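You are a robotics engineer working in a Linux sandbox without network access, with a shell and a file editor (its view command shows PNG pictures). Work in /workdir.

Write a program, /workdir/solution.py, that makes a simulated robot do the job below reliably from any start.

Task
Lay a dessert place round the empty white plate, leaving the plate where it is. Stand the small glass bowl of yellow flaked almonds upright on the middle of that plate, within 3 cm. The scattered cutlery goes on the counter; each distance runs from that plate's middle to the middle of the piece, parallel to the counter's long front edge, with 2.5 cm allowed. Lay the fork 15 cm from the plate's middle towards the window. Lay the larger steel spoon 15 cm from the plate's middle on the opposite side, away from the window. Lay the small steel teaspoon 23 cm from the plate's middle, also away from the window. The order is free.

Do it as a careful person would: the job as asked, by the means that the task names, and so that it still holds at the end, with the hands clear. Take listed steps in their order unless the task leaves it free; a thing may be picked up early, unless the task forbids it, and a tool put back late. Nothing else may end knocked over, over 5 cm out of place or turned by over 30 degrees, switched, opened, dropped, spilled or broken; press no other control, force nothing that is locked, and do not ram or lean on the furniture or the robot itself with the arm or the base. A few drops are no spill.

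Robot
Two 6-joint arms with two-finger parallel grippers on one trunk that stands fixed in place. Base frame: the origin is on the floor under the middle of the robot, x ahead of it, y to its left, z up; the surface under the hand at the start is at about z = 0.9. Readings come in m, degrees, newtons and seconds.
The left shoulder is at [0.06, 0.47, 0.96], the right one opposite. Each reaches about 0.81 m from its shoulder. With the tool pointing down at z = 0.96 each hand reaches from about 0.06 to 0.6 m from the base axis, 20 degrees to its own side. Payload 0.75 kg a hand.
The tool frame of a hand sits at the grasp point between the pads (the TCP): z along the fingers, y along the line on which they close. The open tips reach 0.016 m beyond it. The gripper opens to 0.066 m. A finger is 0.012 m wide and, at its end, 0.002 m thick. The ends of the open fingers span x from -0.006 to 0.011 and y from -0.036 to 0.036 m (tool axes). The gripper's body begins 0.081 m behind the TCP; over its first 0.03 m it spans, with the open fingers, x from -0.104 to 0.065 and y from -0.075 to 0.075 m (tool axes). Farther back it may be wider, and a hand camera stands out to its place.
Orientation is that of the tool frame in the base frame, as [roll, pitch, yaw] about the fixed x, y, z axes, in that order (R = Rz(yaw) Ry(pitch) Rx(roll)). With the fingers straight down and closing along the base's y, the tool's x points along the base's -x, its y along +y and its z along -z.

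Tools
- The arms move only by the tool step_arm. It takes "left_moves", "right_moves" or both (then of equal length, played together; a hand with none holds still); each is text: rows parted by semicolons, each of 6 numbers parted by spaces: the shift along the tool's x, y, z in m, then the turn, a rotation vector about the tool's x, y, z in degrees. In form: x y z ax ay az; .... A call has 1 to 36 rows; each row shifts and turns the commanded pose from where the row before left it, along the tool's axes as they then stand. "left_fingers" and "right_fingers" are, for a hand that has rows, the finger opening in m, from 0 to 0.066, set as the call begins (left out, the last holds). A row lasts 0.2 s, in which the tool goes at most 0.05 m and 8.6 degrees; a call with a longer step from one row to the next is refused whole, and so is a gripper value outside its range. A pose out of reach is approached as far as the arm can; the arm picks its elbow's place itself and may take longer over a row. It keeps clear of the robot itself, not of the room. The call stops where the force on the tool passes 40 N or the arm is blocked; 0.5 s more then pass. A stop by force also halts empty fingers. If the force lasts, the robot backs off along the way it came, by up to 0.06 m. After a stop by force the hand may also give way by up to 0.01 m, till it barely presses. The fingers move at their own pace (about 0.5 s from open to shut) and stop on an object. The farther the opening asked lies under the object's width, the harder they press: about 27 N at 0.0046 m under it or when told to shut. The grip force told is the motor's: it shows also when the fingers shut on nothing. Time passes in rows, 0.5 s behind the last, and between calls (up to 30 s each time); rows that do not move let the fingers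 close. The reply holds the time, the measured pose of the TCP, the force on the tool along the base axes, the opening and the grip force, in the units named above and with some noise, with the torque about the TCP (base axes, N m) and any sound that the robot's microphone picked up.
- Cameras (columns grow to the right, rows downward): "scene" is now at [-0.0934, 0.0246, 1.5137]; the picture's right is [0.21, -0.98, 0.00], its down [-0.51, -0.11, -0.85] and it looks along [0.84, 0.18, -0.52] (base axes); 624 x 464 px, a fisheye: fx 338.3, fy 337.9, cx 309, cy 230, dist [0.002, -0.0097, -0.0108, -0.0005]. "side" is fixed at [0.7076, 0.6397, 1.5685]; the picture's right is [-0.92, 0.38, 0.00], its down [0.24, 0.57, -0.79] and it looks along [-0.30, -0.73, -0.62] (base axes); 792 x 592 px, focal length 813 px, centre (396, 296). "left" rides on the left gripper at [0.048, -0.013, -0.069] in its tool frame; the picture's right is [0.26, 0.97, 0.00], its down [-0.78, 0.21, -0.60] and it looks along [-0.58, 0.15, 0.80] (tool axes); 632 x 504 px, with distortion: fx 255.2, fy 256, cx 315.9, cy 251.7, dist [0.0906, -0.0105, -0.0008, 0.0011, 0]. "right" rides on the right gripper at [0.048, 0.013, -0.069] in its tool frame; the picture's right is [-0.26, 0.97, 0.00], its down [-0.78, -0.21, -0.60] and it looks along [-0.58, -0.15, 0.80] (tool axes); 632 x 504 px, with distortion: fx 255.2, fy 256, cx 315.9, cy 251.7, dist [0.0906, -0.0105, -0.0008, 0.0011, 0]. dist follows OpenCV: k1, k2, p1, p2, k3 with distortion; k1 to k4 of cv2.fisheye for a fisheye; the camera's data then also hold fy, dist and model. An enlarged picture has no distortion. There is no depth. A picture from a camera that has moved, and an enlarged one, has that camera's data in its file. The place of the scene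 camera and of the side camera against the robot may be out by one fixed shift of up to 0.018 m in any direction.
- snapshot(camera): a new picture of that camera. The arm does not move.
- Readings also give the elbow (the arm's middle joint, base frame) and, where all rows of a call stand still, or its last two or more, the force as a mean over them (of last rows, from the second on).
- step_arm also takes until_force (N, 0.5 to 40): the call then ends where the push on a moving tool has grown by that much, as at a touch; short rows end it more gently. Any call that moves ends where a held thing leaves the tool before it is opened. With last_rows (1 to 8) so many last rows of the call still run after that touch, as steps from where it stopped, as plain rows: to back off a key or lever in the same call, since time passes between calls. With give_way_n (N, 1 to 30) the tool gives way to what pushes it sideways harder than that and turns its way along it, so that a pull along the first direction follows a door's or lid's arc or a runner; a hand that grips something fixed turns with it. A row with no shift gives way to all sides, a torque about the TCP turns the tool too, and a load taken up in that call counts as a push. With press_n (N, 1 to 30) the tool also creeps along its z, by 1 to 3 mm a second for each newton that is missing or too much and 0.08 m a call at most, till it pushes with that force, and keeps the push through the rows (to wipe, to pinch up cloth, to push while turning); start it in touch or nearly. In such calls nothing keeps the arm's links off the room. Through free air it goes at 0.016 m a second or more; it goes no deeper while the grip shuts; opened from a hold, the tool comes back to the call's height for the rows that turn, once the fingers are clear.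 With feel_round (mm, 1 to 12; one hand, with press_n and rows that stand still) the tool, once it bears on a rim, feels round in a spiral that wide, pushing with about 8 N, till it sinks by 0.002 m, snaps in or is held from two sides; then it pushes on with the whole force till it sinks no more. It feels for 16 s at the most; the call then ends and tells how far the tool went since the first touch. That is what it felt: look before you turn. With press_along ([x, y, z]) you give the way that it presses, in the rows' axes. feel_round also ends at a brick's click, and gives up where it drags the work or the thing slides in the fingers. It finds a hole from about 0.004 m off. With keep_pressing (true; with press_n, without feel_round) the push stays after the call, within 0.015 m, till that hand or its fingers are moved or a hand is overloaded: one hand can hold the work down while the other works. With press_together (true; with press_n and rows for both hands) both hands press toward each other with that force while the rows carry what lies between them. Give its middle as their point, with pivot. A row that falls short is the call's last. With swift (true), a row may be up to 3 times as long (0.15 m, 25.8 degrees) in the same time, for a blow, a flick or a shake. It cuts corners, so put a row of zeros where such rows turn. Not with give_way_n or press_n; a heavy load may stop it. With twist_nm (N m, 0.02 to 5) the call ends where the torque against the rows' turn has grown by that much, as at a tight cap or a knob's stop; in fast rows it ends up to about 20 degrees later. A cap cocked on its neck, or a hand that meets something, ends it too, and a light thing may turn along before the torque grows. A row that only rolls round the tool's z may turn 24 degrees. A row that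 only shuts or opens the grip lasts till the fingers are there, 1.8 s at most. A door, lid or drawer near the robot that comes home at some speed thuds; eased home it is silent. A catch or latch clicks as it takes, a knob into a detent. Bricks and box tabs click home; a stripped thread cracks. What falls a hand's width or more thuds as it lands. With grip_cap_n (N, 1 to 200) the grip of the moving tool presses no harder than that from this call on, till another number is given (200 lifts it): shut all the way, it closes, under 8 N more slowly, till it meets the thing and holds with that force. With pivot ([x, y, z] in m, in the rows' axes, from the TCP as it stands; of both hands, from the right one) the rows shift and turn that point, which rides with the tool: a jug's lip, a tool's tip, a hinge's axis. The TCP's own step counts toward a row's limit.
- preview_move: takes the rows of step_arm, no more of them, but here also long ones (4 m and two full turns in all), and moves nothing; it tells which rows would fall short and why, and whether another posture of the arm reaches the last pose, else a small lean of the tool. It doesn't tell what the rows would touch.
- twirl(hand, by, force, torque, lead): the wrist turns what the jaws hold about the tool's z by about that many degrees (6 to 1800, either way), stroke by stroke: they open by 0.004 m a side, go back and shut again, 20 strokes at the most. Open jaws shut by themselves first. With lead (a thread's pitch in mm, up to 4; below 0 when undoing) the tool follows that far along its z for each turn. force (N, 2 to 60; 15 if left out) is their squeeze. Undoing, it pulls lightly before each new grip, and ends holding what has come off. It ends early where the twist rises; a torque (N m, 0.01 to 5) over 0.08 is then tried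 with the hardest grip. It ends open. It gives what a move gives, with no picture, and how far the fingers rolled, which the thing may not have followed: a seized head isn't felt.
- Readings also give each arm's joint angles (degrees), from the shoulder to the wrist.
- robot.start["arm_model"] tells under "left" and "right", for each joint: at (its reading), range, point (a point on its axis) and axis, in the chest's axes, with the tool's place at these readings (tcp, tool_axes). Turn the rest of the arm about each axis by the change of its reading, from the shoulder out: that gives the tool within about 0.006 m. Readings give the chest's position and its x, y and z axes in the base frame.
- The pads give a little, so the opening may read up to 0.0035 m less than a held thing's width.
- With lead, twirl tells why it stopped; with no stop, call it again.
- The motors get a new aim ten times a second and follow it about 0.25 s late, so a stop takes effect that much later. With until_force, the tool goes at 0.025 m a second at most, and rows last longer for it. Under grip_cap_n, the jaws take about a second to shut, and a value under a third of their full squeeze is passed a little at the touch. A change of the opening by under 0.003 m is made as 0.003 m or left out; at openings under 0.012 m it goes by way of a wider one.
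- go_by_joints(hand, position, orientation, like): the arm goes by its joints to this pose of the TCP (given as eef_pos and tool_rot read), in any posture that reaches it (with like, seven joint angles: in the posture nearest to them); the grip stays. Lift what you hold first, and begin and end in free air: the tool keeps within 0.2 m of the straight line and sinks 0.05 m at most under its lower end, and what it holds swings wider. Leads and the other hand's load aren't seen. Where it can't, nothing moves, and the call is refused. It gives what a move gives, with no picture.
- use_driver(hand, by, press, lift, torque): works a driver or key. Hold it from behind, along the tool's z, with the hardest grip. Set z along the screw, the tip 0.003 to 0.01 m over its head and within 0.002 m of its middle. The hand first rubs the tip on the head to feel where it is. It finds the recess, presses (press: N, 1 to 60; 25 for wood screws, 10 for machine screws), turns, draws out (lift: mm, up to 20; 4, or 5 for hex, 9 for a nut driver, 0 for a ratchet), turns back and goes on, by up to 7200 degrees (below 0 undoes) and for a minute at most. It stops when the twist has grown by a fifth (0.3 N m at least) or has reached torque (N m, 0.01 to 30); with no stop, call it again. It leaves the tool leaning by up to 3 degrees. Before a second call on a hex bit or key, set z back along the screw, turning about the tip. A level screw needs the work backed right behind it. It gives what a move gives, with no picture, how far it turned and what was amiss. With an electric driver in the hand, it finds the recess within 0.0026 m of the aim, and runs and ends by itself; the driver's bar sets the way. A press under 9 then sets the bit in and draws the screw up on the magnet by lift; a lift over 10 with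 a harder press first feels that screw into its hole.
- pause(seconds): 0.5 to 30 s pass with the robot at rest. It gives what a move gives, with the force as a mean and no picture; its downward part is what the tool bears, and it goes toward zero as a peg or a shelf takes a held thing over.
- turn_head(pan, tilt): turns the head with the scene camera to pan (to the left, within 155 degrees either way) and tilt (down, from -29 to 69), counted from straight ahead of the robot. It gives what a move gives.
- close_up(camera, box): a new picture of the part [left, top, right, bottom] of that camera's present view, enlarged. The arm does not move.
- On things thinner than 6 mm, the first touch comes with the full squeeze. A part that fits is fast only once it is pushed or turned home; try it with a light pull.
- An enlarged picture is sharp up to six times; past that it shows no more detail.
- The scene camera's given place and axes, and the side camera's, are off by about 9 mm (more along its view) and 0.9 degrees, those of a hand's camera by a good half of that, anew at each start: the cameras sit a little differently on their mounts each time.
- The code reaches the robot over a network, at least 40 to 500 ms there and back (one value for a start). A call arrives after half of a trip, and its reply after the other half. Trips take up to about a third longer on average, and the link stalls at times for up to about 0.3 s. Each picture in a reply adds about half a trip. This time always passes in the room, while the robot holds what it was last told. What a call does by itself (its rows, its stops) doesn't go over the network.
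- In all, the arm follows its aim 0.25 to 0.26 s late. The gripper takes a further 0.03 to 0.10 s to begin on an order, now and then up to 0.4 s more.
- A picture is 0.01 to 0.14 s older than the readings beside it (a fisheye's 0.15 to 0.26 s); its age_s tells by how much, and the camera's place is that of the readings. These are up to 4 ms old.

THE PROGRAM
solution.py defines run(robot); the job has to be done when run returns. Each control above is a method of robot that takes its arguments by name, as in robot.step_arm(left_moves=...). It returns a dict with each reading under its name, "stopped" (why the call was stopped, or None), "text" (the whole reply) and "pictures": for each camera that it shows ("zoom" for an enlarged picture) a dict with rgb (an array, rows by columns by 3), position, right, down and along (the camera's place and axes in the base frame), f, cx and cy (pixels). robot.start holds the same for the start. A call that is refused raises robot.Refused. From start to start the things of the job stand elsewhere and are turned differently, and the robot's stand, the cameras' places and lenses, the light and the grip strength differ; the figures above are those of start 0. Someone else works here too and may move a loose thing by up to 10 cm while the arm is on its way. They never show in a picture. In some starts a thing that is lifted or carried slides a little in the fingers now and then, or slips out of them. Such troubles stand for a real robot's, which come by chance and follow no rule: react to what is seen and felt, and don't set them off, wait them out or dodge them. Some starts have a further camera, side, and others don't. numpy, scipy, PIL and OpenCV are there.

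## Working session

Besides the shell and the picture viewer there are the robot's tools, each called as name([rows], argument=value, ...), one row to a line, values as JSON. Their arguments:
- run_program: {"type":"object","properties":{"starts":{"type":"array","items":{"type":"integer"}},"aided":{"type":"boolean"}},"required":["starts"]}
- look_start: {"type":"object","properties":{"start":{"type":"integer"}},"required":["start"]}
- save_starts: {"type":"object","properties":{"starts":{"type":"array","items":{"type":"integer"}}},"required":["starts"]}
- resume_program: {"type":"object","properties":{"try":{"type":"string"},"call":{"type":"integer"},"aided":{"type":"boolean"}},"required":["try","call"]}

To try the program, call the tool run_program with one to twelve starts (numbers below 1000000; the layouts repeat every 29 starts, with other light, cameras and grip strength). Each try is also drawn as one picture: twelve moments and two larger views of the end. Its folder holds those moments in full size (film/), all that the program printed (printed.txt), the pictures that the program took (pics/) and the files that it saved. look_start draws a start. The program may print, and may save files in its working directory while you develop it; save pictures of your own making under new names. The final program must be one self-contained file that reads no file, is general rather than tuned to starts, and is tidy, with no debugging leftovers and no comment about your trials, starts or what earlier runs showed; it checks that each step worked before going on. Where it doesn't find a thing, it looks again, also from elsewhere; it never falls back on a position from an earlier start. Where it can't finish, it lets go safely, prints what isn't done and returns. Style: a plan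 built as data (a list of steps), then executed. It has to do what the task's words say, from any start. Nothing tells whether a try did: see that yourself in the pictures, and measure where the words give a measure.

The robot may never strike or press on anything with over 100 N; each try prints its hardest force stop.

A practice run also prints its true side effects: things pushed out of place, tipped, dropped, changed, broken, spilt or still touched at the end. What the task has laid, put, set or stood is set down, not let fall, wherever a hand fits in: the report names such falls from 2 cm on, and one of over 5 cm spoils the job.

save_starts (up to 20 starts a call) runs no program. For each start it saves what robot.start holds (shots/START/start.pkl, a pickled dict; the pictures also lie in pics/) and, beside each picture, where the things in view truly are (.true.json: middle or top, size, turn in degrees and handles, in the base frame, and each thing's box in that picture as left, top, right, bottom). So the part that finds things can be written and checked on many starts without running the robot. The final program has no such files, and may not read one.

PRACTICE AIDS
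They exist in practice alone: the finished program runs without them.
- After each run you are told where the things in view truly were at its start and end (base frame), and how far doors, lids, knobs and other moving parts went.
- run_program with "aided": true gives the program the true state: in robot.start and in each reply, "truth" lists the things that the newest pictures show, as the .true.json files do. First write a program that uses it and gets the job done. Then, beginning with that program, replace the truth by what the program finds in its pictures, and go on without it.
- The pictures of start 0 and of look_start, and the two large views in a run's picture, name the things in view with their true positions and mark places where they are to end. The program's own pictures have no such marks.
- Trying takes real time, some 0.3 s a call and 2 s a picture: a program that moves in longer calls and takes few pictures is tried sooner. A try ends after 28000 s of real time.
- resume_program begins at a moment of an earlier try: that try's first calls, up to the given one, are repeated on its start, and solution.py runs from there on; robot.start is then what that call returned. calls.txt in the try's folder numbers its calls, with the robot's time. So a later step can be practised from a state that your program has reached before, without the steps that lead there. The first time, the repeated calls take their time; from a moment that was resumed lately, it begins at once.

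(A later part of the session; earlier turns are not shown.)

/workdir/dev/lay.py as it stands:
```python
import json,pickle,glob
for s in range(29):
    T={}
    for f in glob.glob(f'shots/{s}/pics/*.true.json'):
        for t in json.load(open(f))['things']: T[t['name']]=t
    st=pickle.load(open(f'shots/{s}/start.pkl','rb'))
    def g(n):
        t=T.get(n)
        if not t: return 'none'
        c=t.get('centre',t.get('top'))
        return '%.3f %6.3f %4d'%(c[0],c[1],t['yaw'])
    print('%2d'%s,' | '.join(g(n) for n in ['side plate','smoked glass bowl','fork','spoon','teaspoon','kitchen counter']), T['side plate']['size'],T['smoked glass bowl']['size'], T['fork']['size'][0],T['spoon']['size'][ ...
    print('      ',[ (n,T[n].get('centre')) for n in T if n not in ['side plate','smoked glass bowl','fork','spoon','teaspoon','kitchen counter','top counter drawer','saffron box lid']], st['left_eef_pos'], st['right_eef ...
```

View /workdir/dev/m_sc0.png

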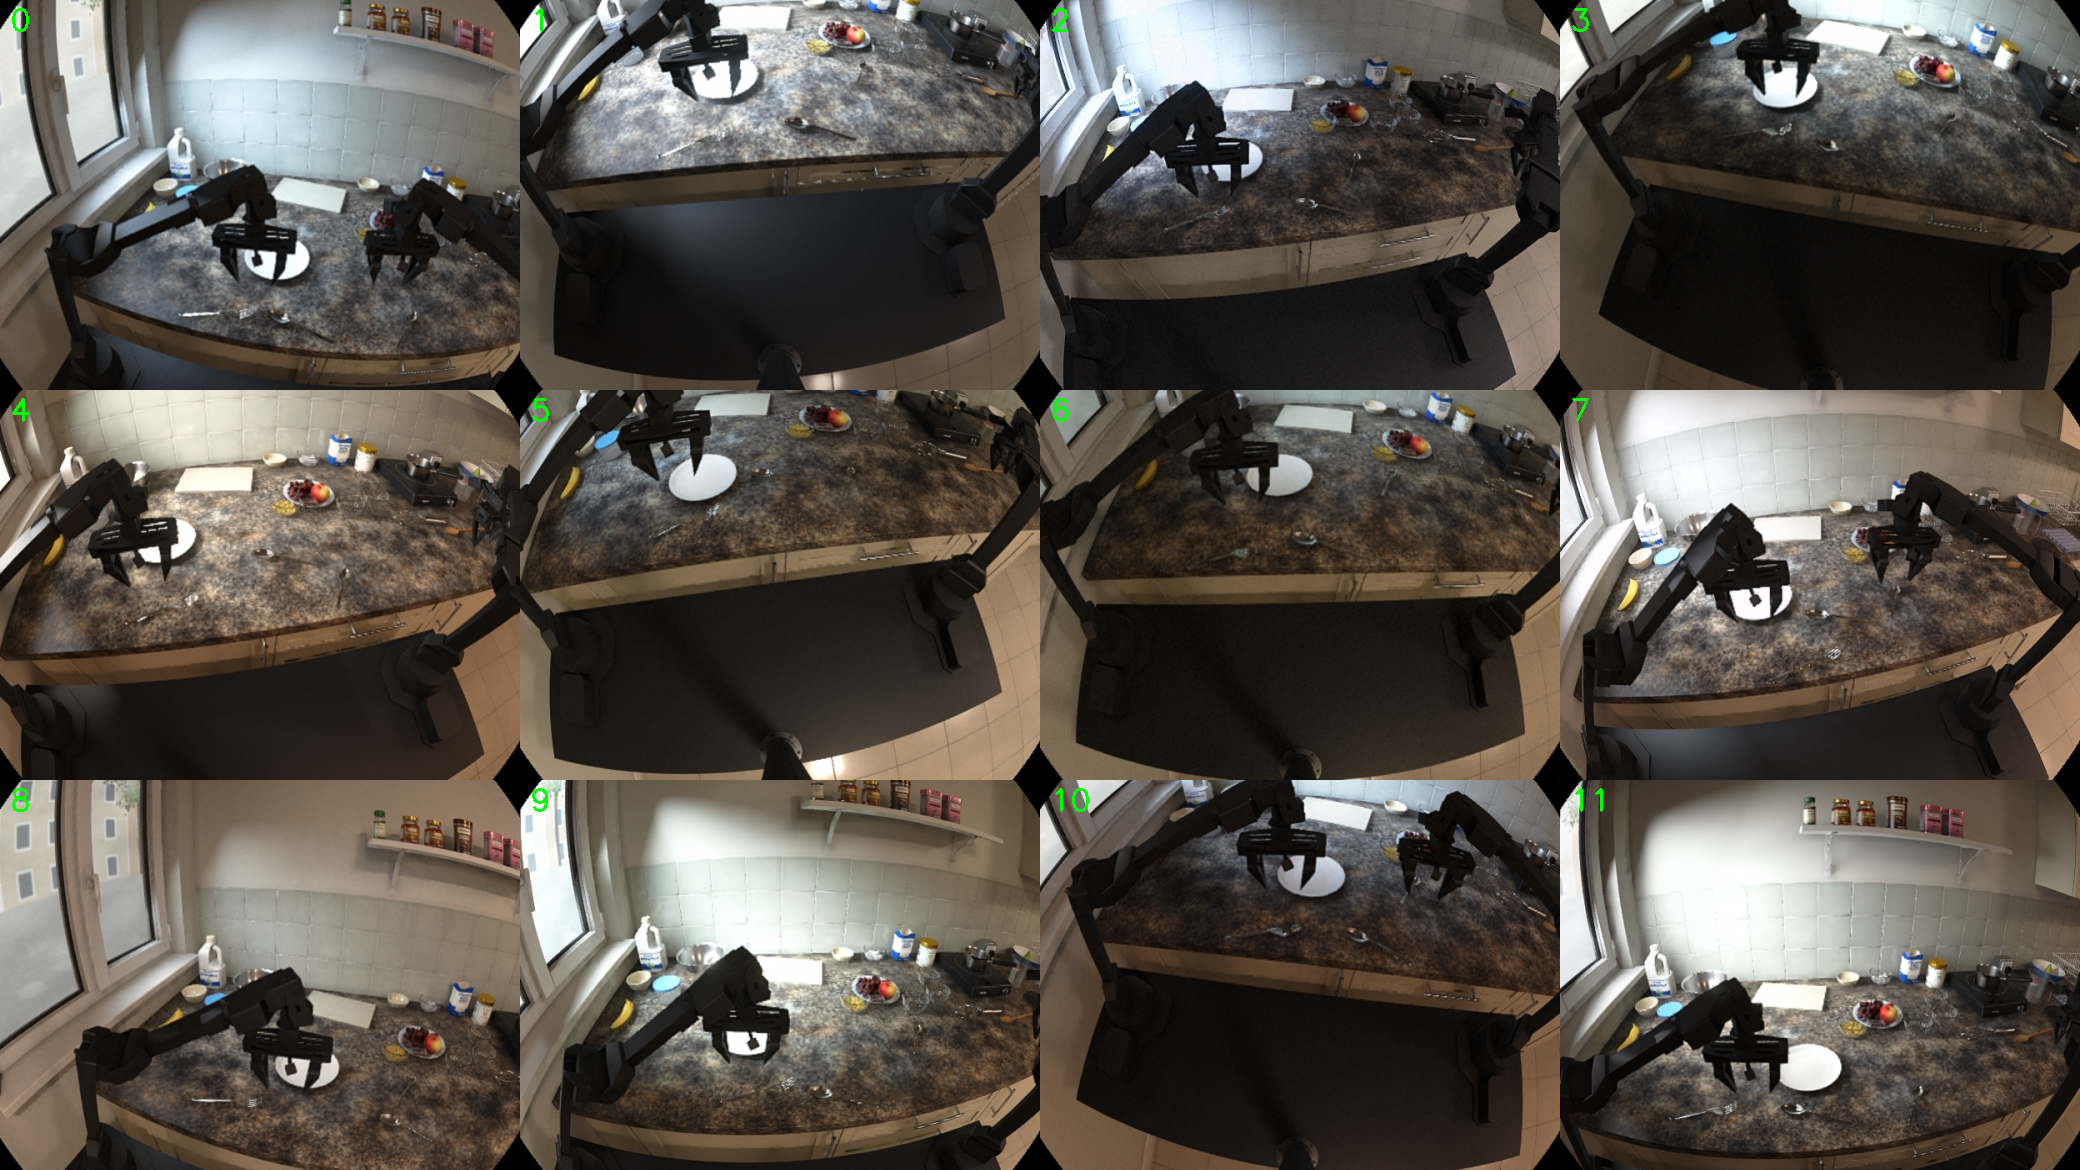

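View /workdir/dev/m_si0.png

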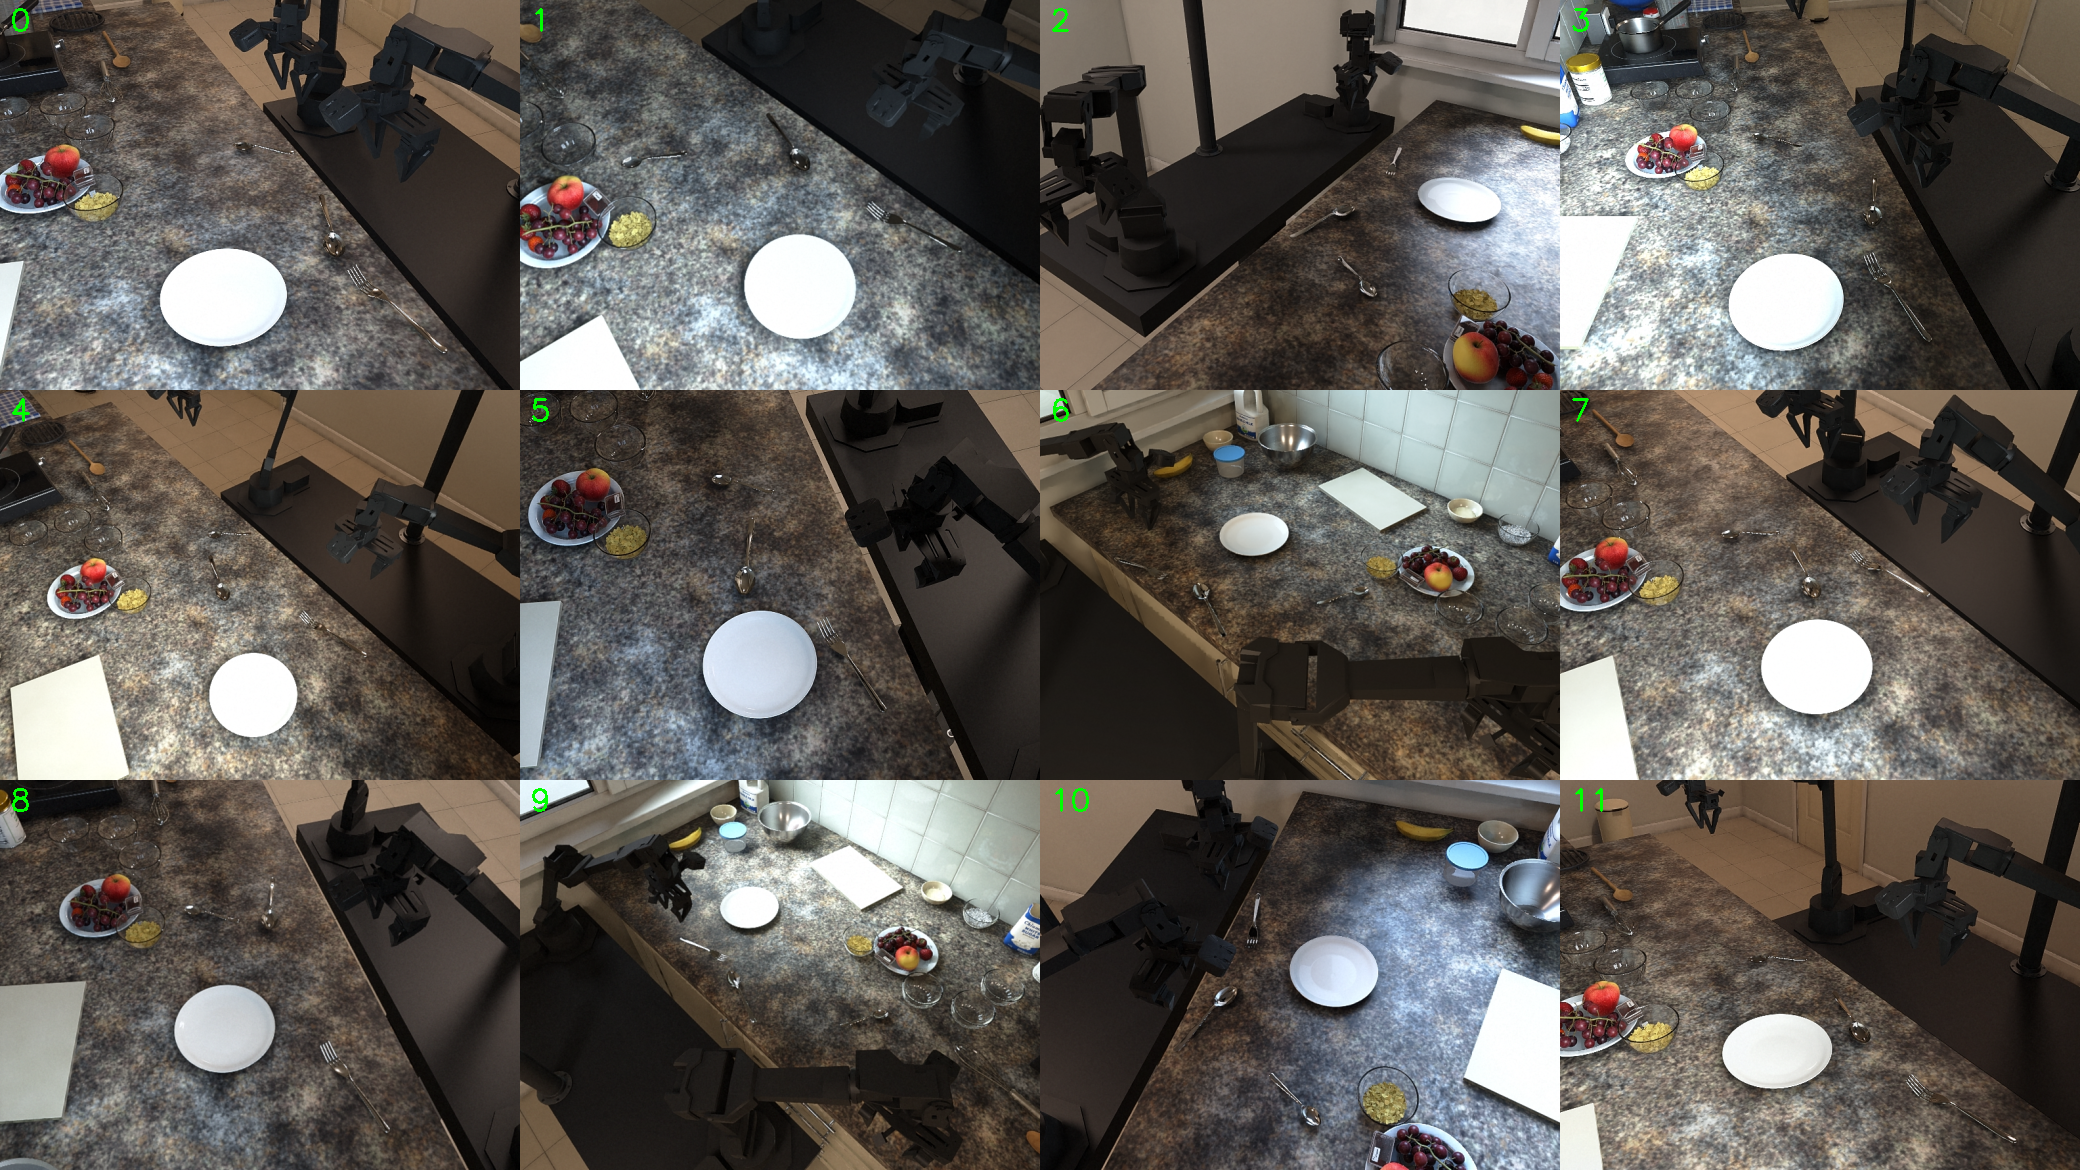

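View /workdir/dev/m_sc12.png

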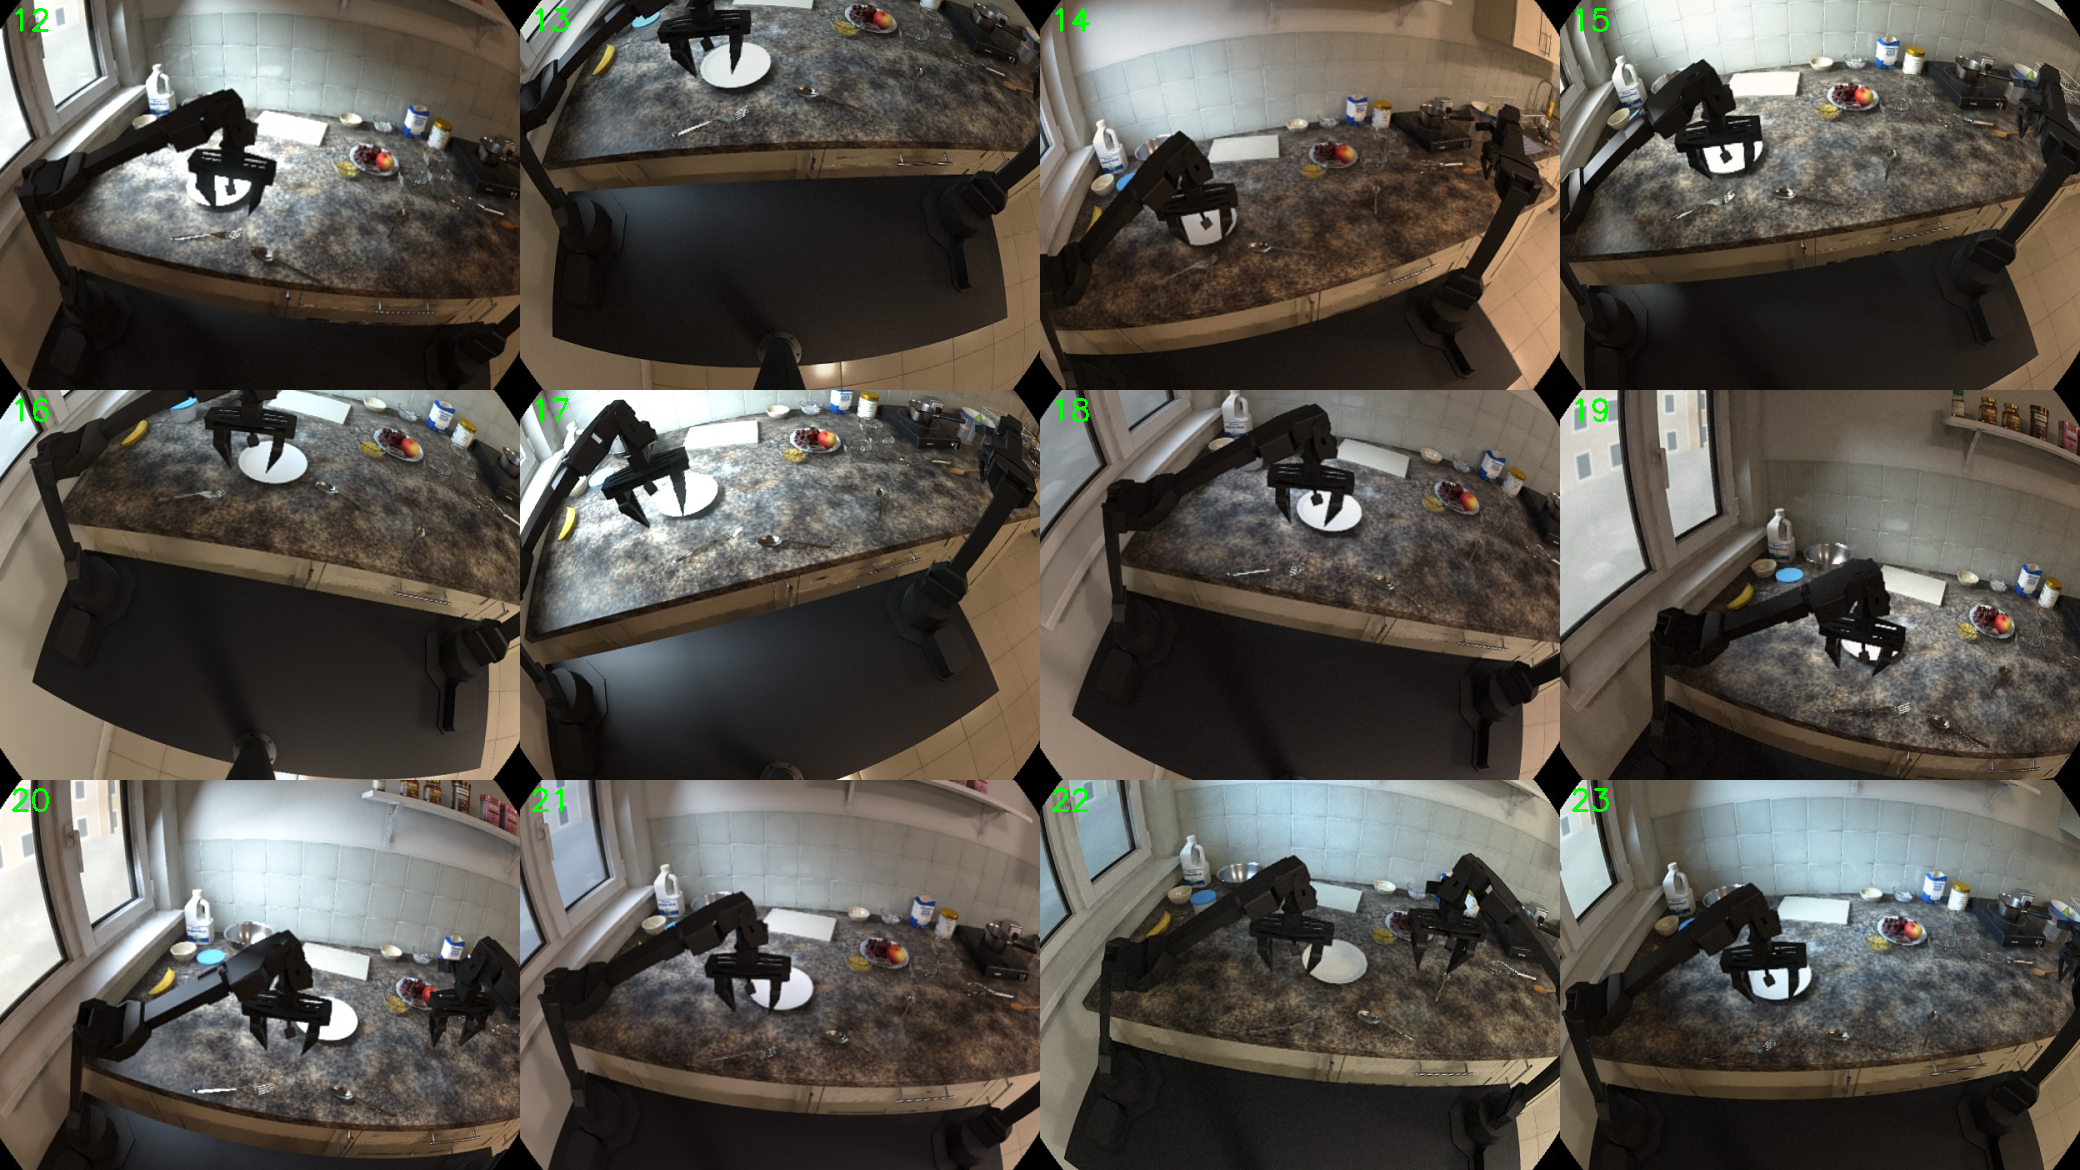

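```bash
cd /workdir; python3 - <<'E'
import pickle,numpy as np
np.set_printoptions(precision=3,suppress=True,linewidth=200)
for s in range(29):
    st=pickle.load(open(f'shots/{s}/start.pkl','rb'))
    P=st['pictures']
    print(s,[ (c,P[c]['rgb'].shape[:2],P[c]['f'],P[c].get('model')) for c in P], P['scene']['position'], st['left_tool_rot'], st['right_tool_rot'])
for s in range(4):
    st=pickle.load(open(f'shots/{s}/start.pkl','rb'))
    P=st['pictures']
    for c in P: print(s,c,{k:v for k,v in P[c].items() if k!='rgb'})
E
```

```text
0 [('scene', (464, 624), 338.3, 'fisheye'), ('right', (504, 632), 255.2, 'radial'), ('left', (504, 632), 255.2, 'radial'), ('side', (592, 792), 813.3, None)] [-0.093  0.025  1.514] [179.3, -0.3, 180.0] [-179.5, -0.3, -179.9]
1 [('scene', (464, 624), 338.3, 'fisheye'), ('right', (504, 632), 255.2, 'radial'), ('left', (504, 632), 255.2, 'radial'), ('side', (592, 792), 806.9, None)] [-0.128 -0.006  1.461] [179.4, -0.3, 179.9] [178.3, -1.4, 179.9]
2 [('scene', (464, 624), 338.3, 'fisheye'), ('right', (504, 632), 255.2, 'radial'), ('left', (504, 632), 255.2, 'radial'), ('side', (592, 792), 726.3, None)] [-0.107 -0.017  1.484] [179.4, -0.3, 179.9] [178.8, -1.2, 179.9]
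3 [('scene', (464, 624), 338.3, 'fisheye'), ('right', (504, 632), 255.2, 'radial'), ('left', (504, 632), 255.2, 'radial'), ('side', (592, 792), 663.3, None)] [-0.125  0.018  1.465] [179.6, -0.4, 179.9] [178.9, -1.8, 180.0]
4 [('scene', (464, 624), 338.3, 'fisheye'), ('right', (504, 632), 255.2, 'radial'), ('left', (504, 632), 255.2, 'radial'), ('side', (592, 792), 593.4, None)] [-0.11  -0.018  1.48 ] [179.5, -0.3, 179.9] [178.8, -1.1, 179.9]
5 [('scene', (464, 624), 338.3, 'fisheye'), ('right', (504, 632), 255.2, 'radial'), ('left', (504, 632), 255.2, 'radial'), ('side', (592, 792), 799.2, None)] [-0.132 -0.012  1.458] [179.4, -0.3, -180.0] [178.6, -1.6, 179.9]
6 [('scene', (464, 624), 338.3, 'fisheye'), ('right', (504, 632), 255.2, 'radial'), ('left', (504, 632), 255.2, 'radial'), ('side', (592, 792), 678.4, None)] [-0.127 -0.001  1.461] [179.4, -0.3, 179.9] [178.5, -1.2, 179.9]
7 [('scene', (464, 624), 338.3, 'fisheye'), ('right', (504, 632), 255.2, 'radial'), ('left', (504, 632), 255.2, 'radial'), ('side', (592, 792), 716.8, None)] [-0.101 -0.022  1.497] [179.2, -0.4, 179.9] [-179.7, -0.3, 180.0]
8 [('scene', (464, 624), 338.3, 'fisheye'), ('right', (504, 632), 255.2, 'radial'), ('left', (504, 632), 255.2, 'radial'), ('side', (592, 792), 733.2, None)] [-0.092  0.037  1.528] [179.4, -0.3, 180.0] [178.5, -1.4, 179.9]
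9 [('scene', (464, 624), 338.3, 'fisheye'), ('right', (504, 632), 255.2, 'radial'), ('left', (504, 632), 255.2, 'radial'), ('side', (592, 792), 551.9, None)] [-0.09  -0.006  1.516] [179.3, -0.4, 179.8] [178.7, -0.9, -180.0]
10 [('scene', (464, 624), 338.3, 'fisheye'), ('right', (504, 632), 255.2, 'radial'), ('left', (504, 632), 255.2, 'radial'), ('side', (592, 792), 657.7, None)] [-0.127  0.012  1.462] [179.4, -0.3, -180.0] [-179.5, -0.4, -180.0]
11 [('scene', (464, 624), 338.3, 'fisheye'), ('right', (504, 632), 255.2, 'radial'), ('left', (504, 632), 255.2, 'radial'), ('side', (592, 792), 813.3, None)] [-0.088 -0.01   1.526] [179.4, -0.3, 179.9] [178.2, -1.3, 179.9]
12 [('scene', (464, 624), 338.3, 'fisheye'), ('right', (504, 632), 255.2, 'radial'), ('left', (504, 632), 255.2, 'radial'), ('side', (592, 792), 677.3, None)] [-0.102  0.016  1.492] [179.5, -0.2, -180.0] [178.8, -1.7, 180.0]
13 [('scene', (464, 624), 338.3, 'fisheye'), ('right', (504, 632), 255.2, 'radial'), ('left', (504, 632), 255.2, 'radial'), ('side', (592, 792), 813.3, None)] [-0.135 -0.004  1.455] [179.5, -0.3, 180.0] [178.3, -1.3, -180.0]
14 [('scene', (464, 624), 338.3, 'fisheye'), ('right', (504, 632), 255.2, 'radial'), ('left', (504, 632), 255.2, 'radial'), ('side', (592, 792), 733.4, None)] [-0.102 -0.03   1.498] [179.3, -0.4, 179.9] [178.3, -1.4, 180.0]
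15 [('scene', (464, 624), 338.3, 'fisheye'), ('right', (504, 632), 255.2, 'radial'), ('left', (504, 632), 255.2, 'radial'), ('side', (592, 792), 779.4, None)] [-0.113 -0.017  1.477] [179.3, -0.4, 180.0] [178.7, -1.5, 179.9]
16 [('scene', (464, 624), 338.3, 'fisheye'), ('right', (504, 632), 255.2, 'radial'), ('left', (504, 632), 255.2, 'radial'), ('side', (592, 792), 813.3, None)] [-0.131  0.014  1.459] [179.4, -0.3, 179.9] [178.6, -1.4, 179.9]
17 [('scene', (464, 624), 338.3, 'fisheye'), ('right', (504, 632), 255.2, 'radial'), ('left', (504, 632), 255.2, 'radial'), ('side', (592, 792), 755.2, None)] [-0.125 -0.024  1.466] [179.4, -0.4, 179.9] [178.2, -1.2, 180.0]
18 [('scene', (464, 624), 338.3, 'fisheye'), ('right', (504, 632), 255.2, 'radial'), ('left', (504, 632), 255.2, 'radial'), ('side', (592, 792), 526.0, None)] [-0.119  0.02   1.471] [179.4, -0.2, 180.0] [178.7, -0.9, -180.0]
19 [('scene', (464, 624), 338.3, 'fisheye'), ('right', (504, 632), 255.2, 'radial'), ('left', (504, 632), 255.2, 'radial'), ('side', (592, 792), 779.3, None)] [-0.096  0.034  1.513] [179.4, -0.3, 179.9] [178.3, -1.3, 179.9]
20 [('scene', (464, 624), 338.3, 'fisheye'), ('right', (504, 632), 255.2, 'radial'), ('left', (504, 632), 255.2, 'radial'), ('side', (592, 792), 793.9, None)] [-0.095  0.024  1.51 ] [179.3, -0.3, 179.9] [-179.7, -0.4, -179.9]
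21 [('scene', (464, 624), 338.3, 'fisheye'), ('right', (504, 632), 255.2, 'radial'), ('left', (504, 632), 255.2, 'radial'), ('side', (592, 792), 813.3, None)] [-0.098  0.009  1.498] [179.4, -0.4, 179.9] [178.8, -1.1, 179.9]
22 [('scene', (464, 624), 338.3, 'fisheye'), ('right', (504, 632), 255.2, 'radial'), ('left', (504, 632), 255.2, 'radial'), ('side', (592, 792), 813.3, None)] [-0.105  0.013  1.488] [179.4, -0.4, 179.9] [-179.6, -0.3, -180.0]
23 [('scene', (464, 624), 338.3, 'fisheye'), ('right', (504, 632), 255.2, 'radial'), ('left', (504, 632), 255.2, 'radial'), ('side', (592, 792), 804.5, None)] [-0.1   -0.004  1.494] [179.3, -0.3, 180.0] [178.5, -1.4, 180.0]
24 [('scene', (464, 624), 338.3, 'fisheye'), ('right', (504, 632), 255.2, 'radial'), ('left', (504, 632), 255.2, 'radial'), ('side', (592, 792), 557.5, None)] [-0.116  0.011  1.473] [-179.9, -0.4, 179.9] [-179.6, -0.3, -179.9]
25 [('scene', (464, 624), 338.3, 'fisheye'), ('right', (504, 632), 255.2, 'radial'), ('left', (504, 632), 255.2, 'radial'), ('side', (592, 792), 813.3, None)] [-0.095  0.02   1.506] [179.3, -0.4, 179.9] [178.4, -1.5, 179.8]
26 [('scene', (464, 624), 338.3, 'fisheye'), ('right', (504, 632), 255.2, 'radial'), ('left', (504, 632), 255.2, 'radial'), ('side', (592, 792), 789.9, None)] [-0.13   0.006  1.459] [179.3, -0.4, 179.9] [-179.9, -0.5, -179.9]
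27 [('scene', (464, 624), 338.3, 'fisheye'), ('right', (504, 632), 255.2, 'radial'), ('left', (504, 632), 255.2, 'radial'), ('side', (592, 792), 670.5, None)] [-0.114  0.042  1.486] [179.3, -0.4, 180.0] [-179.5, -0.2, -180.0]
28 [('scene', (464, 624), 338.3, 'fisheye'), ('right', (504, 632), 255.2, 'radial'), ('left', (504, 632), 255.2, 'radial'), ('side', (592, 792), 754.7, None)] [-0.117 -0.002  1.47 ] [179.3, -0.4, 179.9] [178.8, -1.1, 179.9]
0 scene {'position': array([-0.093,  0.025,  1.514]), 'right': array([ 0.212, -0.977,  0.   ]), 'down': array([-0.507, -0.11 , -0.855]), 'along': array([ 0.836,  0.181, -0.519]), 'f': 338.3, 'cx': 309.0, 'cy': 230.0, 'fy': 337.9, 'dist': array([ 0.002, -0.01 , -0.011, -0.001]), 'model': 'fisheye', 'age_s': 0.188}
0 right {'position': array([ 0.26 , -0.163,  1.173]), 'right': array([ 0.255,  0.967, -0.009]), 'down': array([ 0.779, -0.2  ,  0.595]), 'along': array([ 0.573, -0.159, -0.804]), 'f': 255.2, 'cx': 315.9, 'cy': 251.7, 'fy': 256.0, 'dist': array([ 0.091, -0.011, -0.001,  0.001,  0.   ]), 'model': 'radial', 'age_s': 0.025}
0 left {'position': array([0.226, 0.083, 1.173]), 'right': array([-0.255,  0.967,  0.013]), 'down': array([0.779, 0.198, 0.596]), 'along': array([ 0.573,  0.162, -0.803]), 'f': 255.2, 'cx': 315.9, 'cy': 251.7, 'fy': 256.0, 'dist': array([ 0.091, -0.011, -0.001,  0.001,  0.   ]), 'model': 'radial', 'age_s': 0.03}
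0 side {'position': array([0.708, 0.64 , 1.569]), 'right': array([-0.925,  0.381,  0.   ]), 'down': array([ 0.236,  0.573, -0.785]), 'along': array([-0.299, -0.726, -0.619]), 'f': 813.3, 'cx': 396.0, 'cy': 296.0, 'age_s': 0.11}
1 scene {'position': array([-0.128, -0.006,  1.461]), 'right': array([-0.081, -0.997,  0.   ]), 'down': array([-0.876,  0.071, -0.477]), 'along': array([ 0.476, -0.038, -0.879]), 'f': 338.3, 'cx': 309.0, 'cy': 230.0, 'fy': 337.9, 'dist': array([ 0.002, -0.01 , -0.011, -0.001]), 'model': 'fisheye', 'age_s': 0.227}
1 right {'position': array([ 0.261, -0.729,  1.163]), 'right': array([0.258, 0.966, 0.022]), 'down': array([ 0.79 , -0.223,  0.572]), 'along': array([ 0.557, -0.13 , -0.82 ]), 'f': 255.2, 'cx': 315.9, 'cy': 251.7, 'fy': 256.0, 'dist': array([ 0.091, -0.011, -0.001,  0.001,  0.   ]), 'model': 'radial', 'age_s': 0.087}
1 left {'position': array([0.228, 0.077, 1.173]), 'right': array([-0.255,  0.967,  0.012]), 'down': array([0.779, 0.199, 0.595]), 'along': array([ 0.573,  0.161, -0.804]), 'f': 255.2, 'cx': 315.9, 'cy': 251.7, 'fy': 256.0, 'dist': array([ 0.091, -0.011, -0.001,  0.001,  0.   ]), 'model': 'radial', 'age_s': 0.092}
1 side {'position': array([0.844, 0.354, 1.808]), 'right': array([-0.685,  0.728,  0.   ]), 'down': array([ 0.612,  0.575, -0.543]), 'along': array([-0.396, -0.372, -0.84 ]), 'f': 806.9, 'cx': 396.0, 'cy': 296.0, 'age_s': 0.094}
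2 scene {'position': array([-0.107, -0.017,  1.484]), 'right': array([-0.163, -0.987,  0.   ]), 'down': array([-0.719,  0.119, -0.685]), 'along': array([ 0.675, -0.112, -0.729]), 'f': 338.3, 'cx': 309.0, 'cy': 230.0, 'fy': 337.9, 'dist': array([ 0.002, -0.01 , -0.011, -0.001]), 'model': 'fisheye', 'age_s': 0.211}
2 right {'position': array([ 0.186, -0.665,  1.199]), 'right': array([0.257, 0.967, 0.014]), 'down': array([ 0.788, -0.217,  0.577]), 'along': array([ 0.56 , -0.137, -0.817]), 'f': 255.2, 'cx': 315.9, 'cy': 251.7, 'fy': 256.0, 'dist': array([ 0.091, -0.011, -0.001,  0.001,  0.   ]), 'model': 'radial', 'age_s': 0.09}
2 left {'position': array([0.233, 0.059, 1.173]), 'right': array([-0.256,  0.967,  0.01 ]), 'down': array([0.779, 0.2  , 0.595]), 'along': array([ 0.573,  0.16 , -0.804]), 'f': 255.2, 'cx': 315.9, 'cy': 251.7, 'fy': 256.0, 'dist': array([ 0.091, -0.011, -0.001,  0.001,  0.   ]), 'model': 'radial', 'age_s': 0.101}
2 side {'position': array([ 0.835, -0.969,  1.588]), 'right': array([0.82 , 0.572, 0.   ]), 'down': array([ 0.316, -0.453, -0.834]), 'along': array([-0.477,  0.684, -0.552]), 'f': 726.3, 'cx': 396.0, 'cy': 296.0, 'age_s': 0.074}
3 scene {'position': array([-0.125,  0.018,  1.465]), 'right': array([ 0.21 , -0.978,  0.   ]), 'down': array([-0.834, -0.179, -0.521]), 'along': array([ 0.51 ,  0.11 , -0.853]), 'f': 338.3, 'cx': 309.0, 'cy': 230.0, 'fy': 337.9, 'dist': array([ 0.002, -0.01 , -0.011, -0.001]), 'model': 'fisheye', 'age_s': 0.211}
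3 right {'position': array([ 0.326, -0.651,  1.16 ]), 'right': array([0.256, 0.967, 0.011]), 'down': array([ 0.794, -0.217,  0.567]), 'along': array([ 0.551, -0.136, -0.823]), 'f': 255.2, 'cx': 315.9, 'cy': 251.7, 'fy': 256.0, 'dist': array([ 0.091, -0.011, -0.001,  0.001,  0.   ]), 'model': 'radial', 'age_s': 0.048}
3 left {'position': array([0.258, 0.166, 1.174]), 'right': array([-0.256,  0.967,  0.009]), 'down': array([0.78 , 0.201, 0.593]), 'along': array([ 0.572,  0.159, -0.805]), 'f': 255.2, 'cx': 315.9, 'cy': 251.7, 'fy': 256.0, 'dist': array([ 0.091, -0.011, -0.001,  0.001,  0.   ]), 'model': 'radial', 'age_s': 0.034}
3 side {'position': array([0.583, 0.729, 1.563]), 'right': array([-0.978,  0.209,  0.   ]), 'down': array([ 0.139,  0.651, -0.746]), 'along': array([-0.156, -0.729, -0.666]), 'f': 663.3, 'cx': 396.0, 'cy': 296.0, 'age_s': 0.099}
```

```bash
cd /workdir
cat > solution.py <<'E'
import numpy as np, pickle, time
from scipy.spatial.transform import Rotation as Rot

def pose(r,h):
    return np.array(r[h+'_eef_pos']), Rot.from_euler('xyz', r[h+'_tool_rot'], degrees=True)
def rows(p0,R0,p1,R1,n):
    out=[];rv=(R0.inv()*R1).as_rotvec()/n
    for i in range(n):
        R=R0*Rot.from_rotvec(rv*i)
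        d=R.inv().apply((p1-p0)/n)
        out.append(' '.join('%.5f'%v for v in list(d)+list(np.degrees(rv))))
    return ';'.join(out)
DOWN=Rot.from_matrix(np.diag([-1.,1,-1]))
def run(robot):
    r=robot.start; log=[]
    def keep(tag,r):
        log.append((tag,r)); return r
    pl,Rl=pose(r,'left'); pr,Rr=pose(r,'right')
    r=keep('park',robot.step_arm(left_moves=rows(pl,Rl,np.array([.3,.45,1.16]),DOWN,14),right_moves=rows(pr,Rr,np.array([.3,-.5,1.16]),DOWN,14)))
    print(r['text'], list(r['pictures']), list(r))
    r=keep('zero',robot.step_arm(left_moves='0 0 0 0 0 0',right_moves='0 0 0 0 0 0')); print(r['text'])
    r=keep('zero',robot.step_arm(left_moves='0 0 0 0 0 0',right_moves='0 0 0 0 0 0')); print(r['left_eef_pos'],r['right_eef_pos'])
    r=keep('head',robot.turn_head(pan=-5,tilt=44)); print(r['text'],list(r['pictures']))
    r=keep('scene',robot.snapshot(camera='scene')); print(r['text'])
    for box in ([120,130,520,400],[200,180,408,335],[250,230,354,307],[330,180,434,257]):
        r=keep('zoom',robot.close_up(camera='scene',box=box)); print(r['text'],{k:(v if k!='rgb' else v.shape) for k,v in r['pictures']['zoom'].items()})
    print(robot.preview_move(right_moves='-0.5 0.3 0.2 0 0 0')['text'])
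    pickle.dump(log,open('log.pkl','wb'))
E
```

```text
(no output)
```

run_program(starts=[6])

```text
start 6: the program ran to its end; ended at 7 s after 10 calls; force stops 0; side effects: none; picture: runs/003_start6/film.png
truly, at the start (base frame, m): smoked glass bowl middle [0.689, -0.309, 0.926], turned -90.0 degrees; side plate middle [0.564, 0.045, 0.91], turned -90.0 degrees; fork middle [0.269, 0.176, 0.911], turned -75.0 degrees; kitchen counter top [0.685, -0.5, 0.9], turned -90.0 degrees; spoon middle [0.292, -0.08, 0.909], turned 70.0 degrees; teaspoon middle [0.546, -0.295, 0.907], turned -30.0 degrees; whisk middle [0.575, -0.83, 0.927], turned 86.0 degrees; wooden spoon middle [0.517, -1.07, 0.908], turned 92.0 degrees; fluted glass bowl middle [0.7, -0.675, 0.928], turned -83.0 degrees; top counter drawer middle [0.482, -0.5, 0.771], slid to 0.0 (shut 0.0, open 0.475); fluted glass bowl middle [0.658, -0.544, 0.928], turned -90.0 degrees
truly, at the end (base frame, m): smoked glass bowl middle [0.689, -0.309, 0.926], turned -90.0 degrees; side plate middle [0.564, 0.045, 0.91], turned -90.0 degrees; fork middle [0.269, 0.176, 0.911], turned -75.0 degrees; kitchen counter top [0.685, -0.5, 0.9], turned -90.0 degrees; spoon middle [0.292, -0.08, 0.909], turned 70.0 degrees; teaspoon middle [0.546, -0.295, 0.907], turned -30.0 degrees; top counter drawer middle [0.482, -0.5, 0.771], slid to 0.0 (shut 0.0, open 0.475); banana middle [0.65, 0.52, 0.919], turned 0.0 degrees; fluted glass bowl middle [0.658, -0.544, 0.928], turned -90.0 degrees; window handle middle [0.524, 0.678, 1.447], turned to 0.0 degrees (shut 0.0, open 90.0)
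truly, parts that move: top counter drawer slides from 0 (shut) to 475 (open) mm: 0 at the start, 0 to 0 on the way, 0 at the end; window handle turns from 0 (shut) to 90 (open) degrees: 0 at the start, 0 to 0 on the way, 0 at the end
.0, -18.6, 0.0, 91.0, -0.9, 108.6, -6.7]
right_elbow: [0.021, -0.4661, 1.2629]
left joints allow a turn about the tool's z of: [170.0, -170.0]
right joints allow a turn about the tool's z of: [180.0, -160.0]
chest position: [0.0001, -0.0001, 0.96]
chest axes: [[1.0, 0.0, 0.0], [0.0, 1.0, 0.0], [0.0, 0.0, 1.0]]
head pan, tilt: [-0.5, 61.5]
[0.3016, 0.4515, 1.1556] [0.3014, -0.4985, 1.1545]
time: 6.3
left_eef_pos: [0.3016, 0.4515, 1.1559]
left_tool_rot: [-179.3, -1.0, -179.8]
left_ft_force: [4.3, -0.8, -2.4]
left_torque: [0.08, -0.37, 0.06]
left_gripper_width: 0.066
left_grip_force: 0.1
left_joint angles: [3.8, -18.8, 0.0, 90.8, 0.8, 108.9, 4.2]
left_elbow: [0.0199, 0.4731, 1.2632]
right_eef_pos: [0.3018, -0.4985, 1.1546]
right_tool_rot: [-179.3, -1.0, -179.7]
right_ft_force: [0.6, -1.6, -8.2]
right_torque: [0.03, -0.3, 0.02]
right_gripper_width: 0.066
right_grip_force: 0.0
right_joint angles: [-6.0, -18.6, 0.0, 90.9, -0.9, 108.7, -6.7]
right_elbow: [0.021, -0.4661, 1.2629]
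chest position: [0.0001, -0.0001, 0.96]
chest axes: [[1.0, 0.0, 0.0], [0.0, 1.0, 0.0], [0.0, 0.0, 1.0]]
head pan, tilt: [-5.0, 44.1] []
taken
1.22 times; it has an f, cx and cy of its own {'position': array([-0.1032, -0.0091,  1.489 ]), 'right': array([-0.0874, -0.9962,  0.    ]), 'down': array([-0.6926,  0.0607, -0.7187]), 'along': array([ 0.716 , -0.0628, -0.6953]), 'f': 413.2, 'cx': 288.8, 'cy': 250.1, 'age_s': 0.216, 'rgb': (624, 624, 3)}
2.80 times; it has an f, cx and cy of its own {'position': array([-0.1032, -0.0091,  1.489 ]), 'right': array([-0.0874, -0.9962,  0.    ]), 'down': array([-0.6926,  0.0607, -0.7187]), 'along': array([ 0.716 , -0.0628, -0.6953]), 'f': 948.8, 'cx': 327.9, 'cy': 227.1, 'age_s': 0.245, 'rgb': (624, 624, 3)}
5.85 times; it has an f, cx and cy of its own {'position': array([-0.1032, -0.0091,  1.489 ]), 'right': array([-0.0874, -0.9962,  0.    ]), 'down': array([-0.6926,  0.0607, -0.7187]), 'along': array([ 0.716 , -0.0628, -0.6953]), 'f': 1978.3, 'cx': 354.3, 'cy': 80.2, 'age_s': 0.241, 'rgb': (624, 624, 3)}
5.62 times; it has an f, cx and cy of its own {'position': array([-0.1032, -0.0091,  1.489 ]), 'right': array([-0.0874, -0.9962,  0.    ]), 'down': array([-0.6926,  0.0607, -0.7187]), 'along': array([ 0.716 , -0.0628, -0.6953]), 'f': 1900.3, 'cx': -118.2, 'cy': 380.6, 'age_s': 0.224, 'rgb': (624, 624, 3)}
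right hand would fall short: row 1 (row 1: the arm is stretched; short by 0.277 m and 0.0 degrees; no clear posture reaches the last pose from here)
```

```bash
cd /workdir; ls -R runs/003_start6 | head -40; head -30 runs/003_start6/printed.txt; cat runs/003_start6/calls.txt | cut -c1-200; python3 - <<'E'
import cv2,glob,numpy as np
fs=sorted(glob.glob('/workdir/runs/003_start6/pics/*zoom*.png'));print(fs)
ims=[cv2.imread(f) for f in fs]
cv2.imwrite('/workdir/dev/v.png',np.vstack([np.hstack(ims[:2]),np.hstack(ims[2:4])]))
E
```

```text
runs/003_start6:
calls.txt
film
film.png
log.pkl
pics
printed.txt
solution.py

runs/003_start6/film:
00_0s.png
01_0s.png
02_6s.png
03_6s.png
04_6s.png
05_6s.png
06_6s.png
07_6s.png
08_6s.png
09_6s.png
10_7s.png
11_7s.png

runs/003_start6/pics:
000_left.json
000_left.png
000_right.json
000_right.png
000_scene.json
000_scene.png
000_side.json
000_side.png
006_scene.json
006_scene.png
007_zoom.json
007_zoom.png
008_zoom.json
008_zoom.png
009_zoom.json
009_zoom.png
time: 3.4
left_eef_pos: [0.3021, 0.4504, 1.155]
left_tool_rot: [-179.4, -1.0, -179.9]
left_ft_force: [3.9, -0.9, -3.8]
left_torque: [0.05, -0.39, 0.09]
left_gripper_width: 0.066
left_grip_force: 0.1
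left_joint angles: [4.1, -18.7, 0.0, 90.9, 0.7, 108.8, 4.4]
left_elbow: [0.0199, 0.4731, 1.2632]
right_eef_pos: [0.3016, -0.4991, 1.153]
right_tool_rot: [-179.4, -1.2, -179.8]
right_ft_force: [0.2, -0.9, -10.0]
right_torque: [0.07, -0.34, 0.03]
right_gripper_width: 0.066
right_grip_force: 0.0
right_joint angles: [-6.3, -18.5, 0.0, 91.2, -0.8, 108.5, -6.8]
right_elbow: [0.021, -0.4661, 1.2629]
left joints allow a turn about the tool's z of: [170.0, -170.0]
right joints allow a turn about the tool's z of: [180.0, -160.0]
chest position: [0.0001, -0.0001, 0.96]
chest axes: [[1.0, 0.0, 0.0], [0.0, 1.0, 0.0], [0.0, 0.0, 1.0]]
head pan, tilt: [-0.5, 61.5] [] ['stopped', 'text', 'time', 'left_eef_pos', 'left_tool_rot', 'left_ft_force', 'left_torque', 'left_gripper_width', 'left_grip_force', 'left_joint angles', 'left_elbow', 'right_eef_pos', 'right_tool_rot', 'right_ft_force', 'right_torque', 'right_gripper_width', 'right_grip_force', 'right_joint angles', 'right_elbow', "left joints allow a turn about the tool's z of", "right joints allow a turn about the tool's z of", 'chest position', 'chest axes', 'head pan, tilt', 'pictures']
time: 4.2
left_eef_pos: [0.3017, 0.4515, 1.1555]
left_tool_rot: [-179.3, -1.0, -179.8]
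left_ft_force: [4.3, -1.2, -3.4]
left_mean force: [4.31, -1.11, -4.11]
left_torque: [0.06, -0.43, 0.07]
left_gripper_width: 0.066
left_grip_force: 0.0
1 3.4 s step_arm
2 4.2 s step_arm
3 5.0 s step_arm
4 6.3 s turn_head
5 6.4 s snapshot
6 6.5 s close_up
7 6.6 s close_up
8 6.8 s close_up
9 6.9 s close_up
10 7.0 s preview_move
['/workdir/runs/003_start6/pics/007_zoom.png', '/workdir/runs/003_start6/pics/008_zoom.png', '/workdir/runs/003_start6/pics/009_zoom.png', '/workdir/runs/003_start6/pics/010_zoom.png']
```

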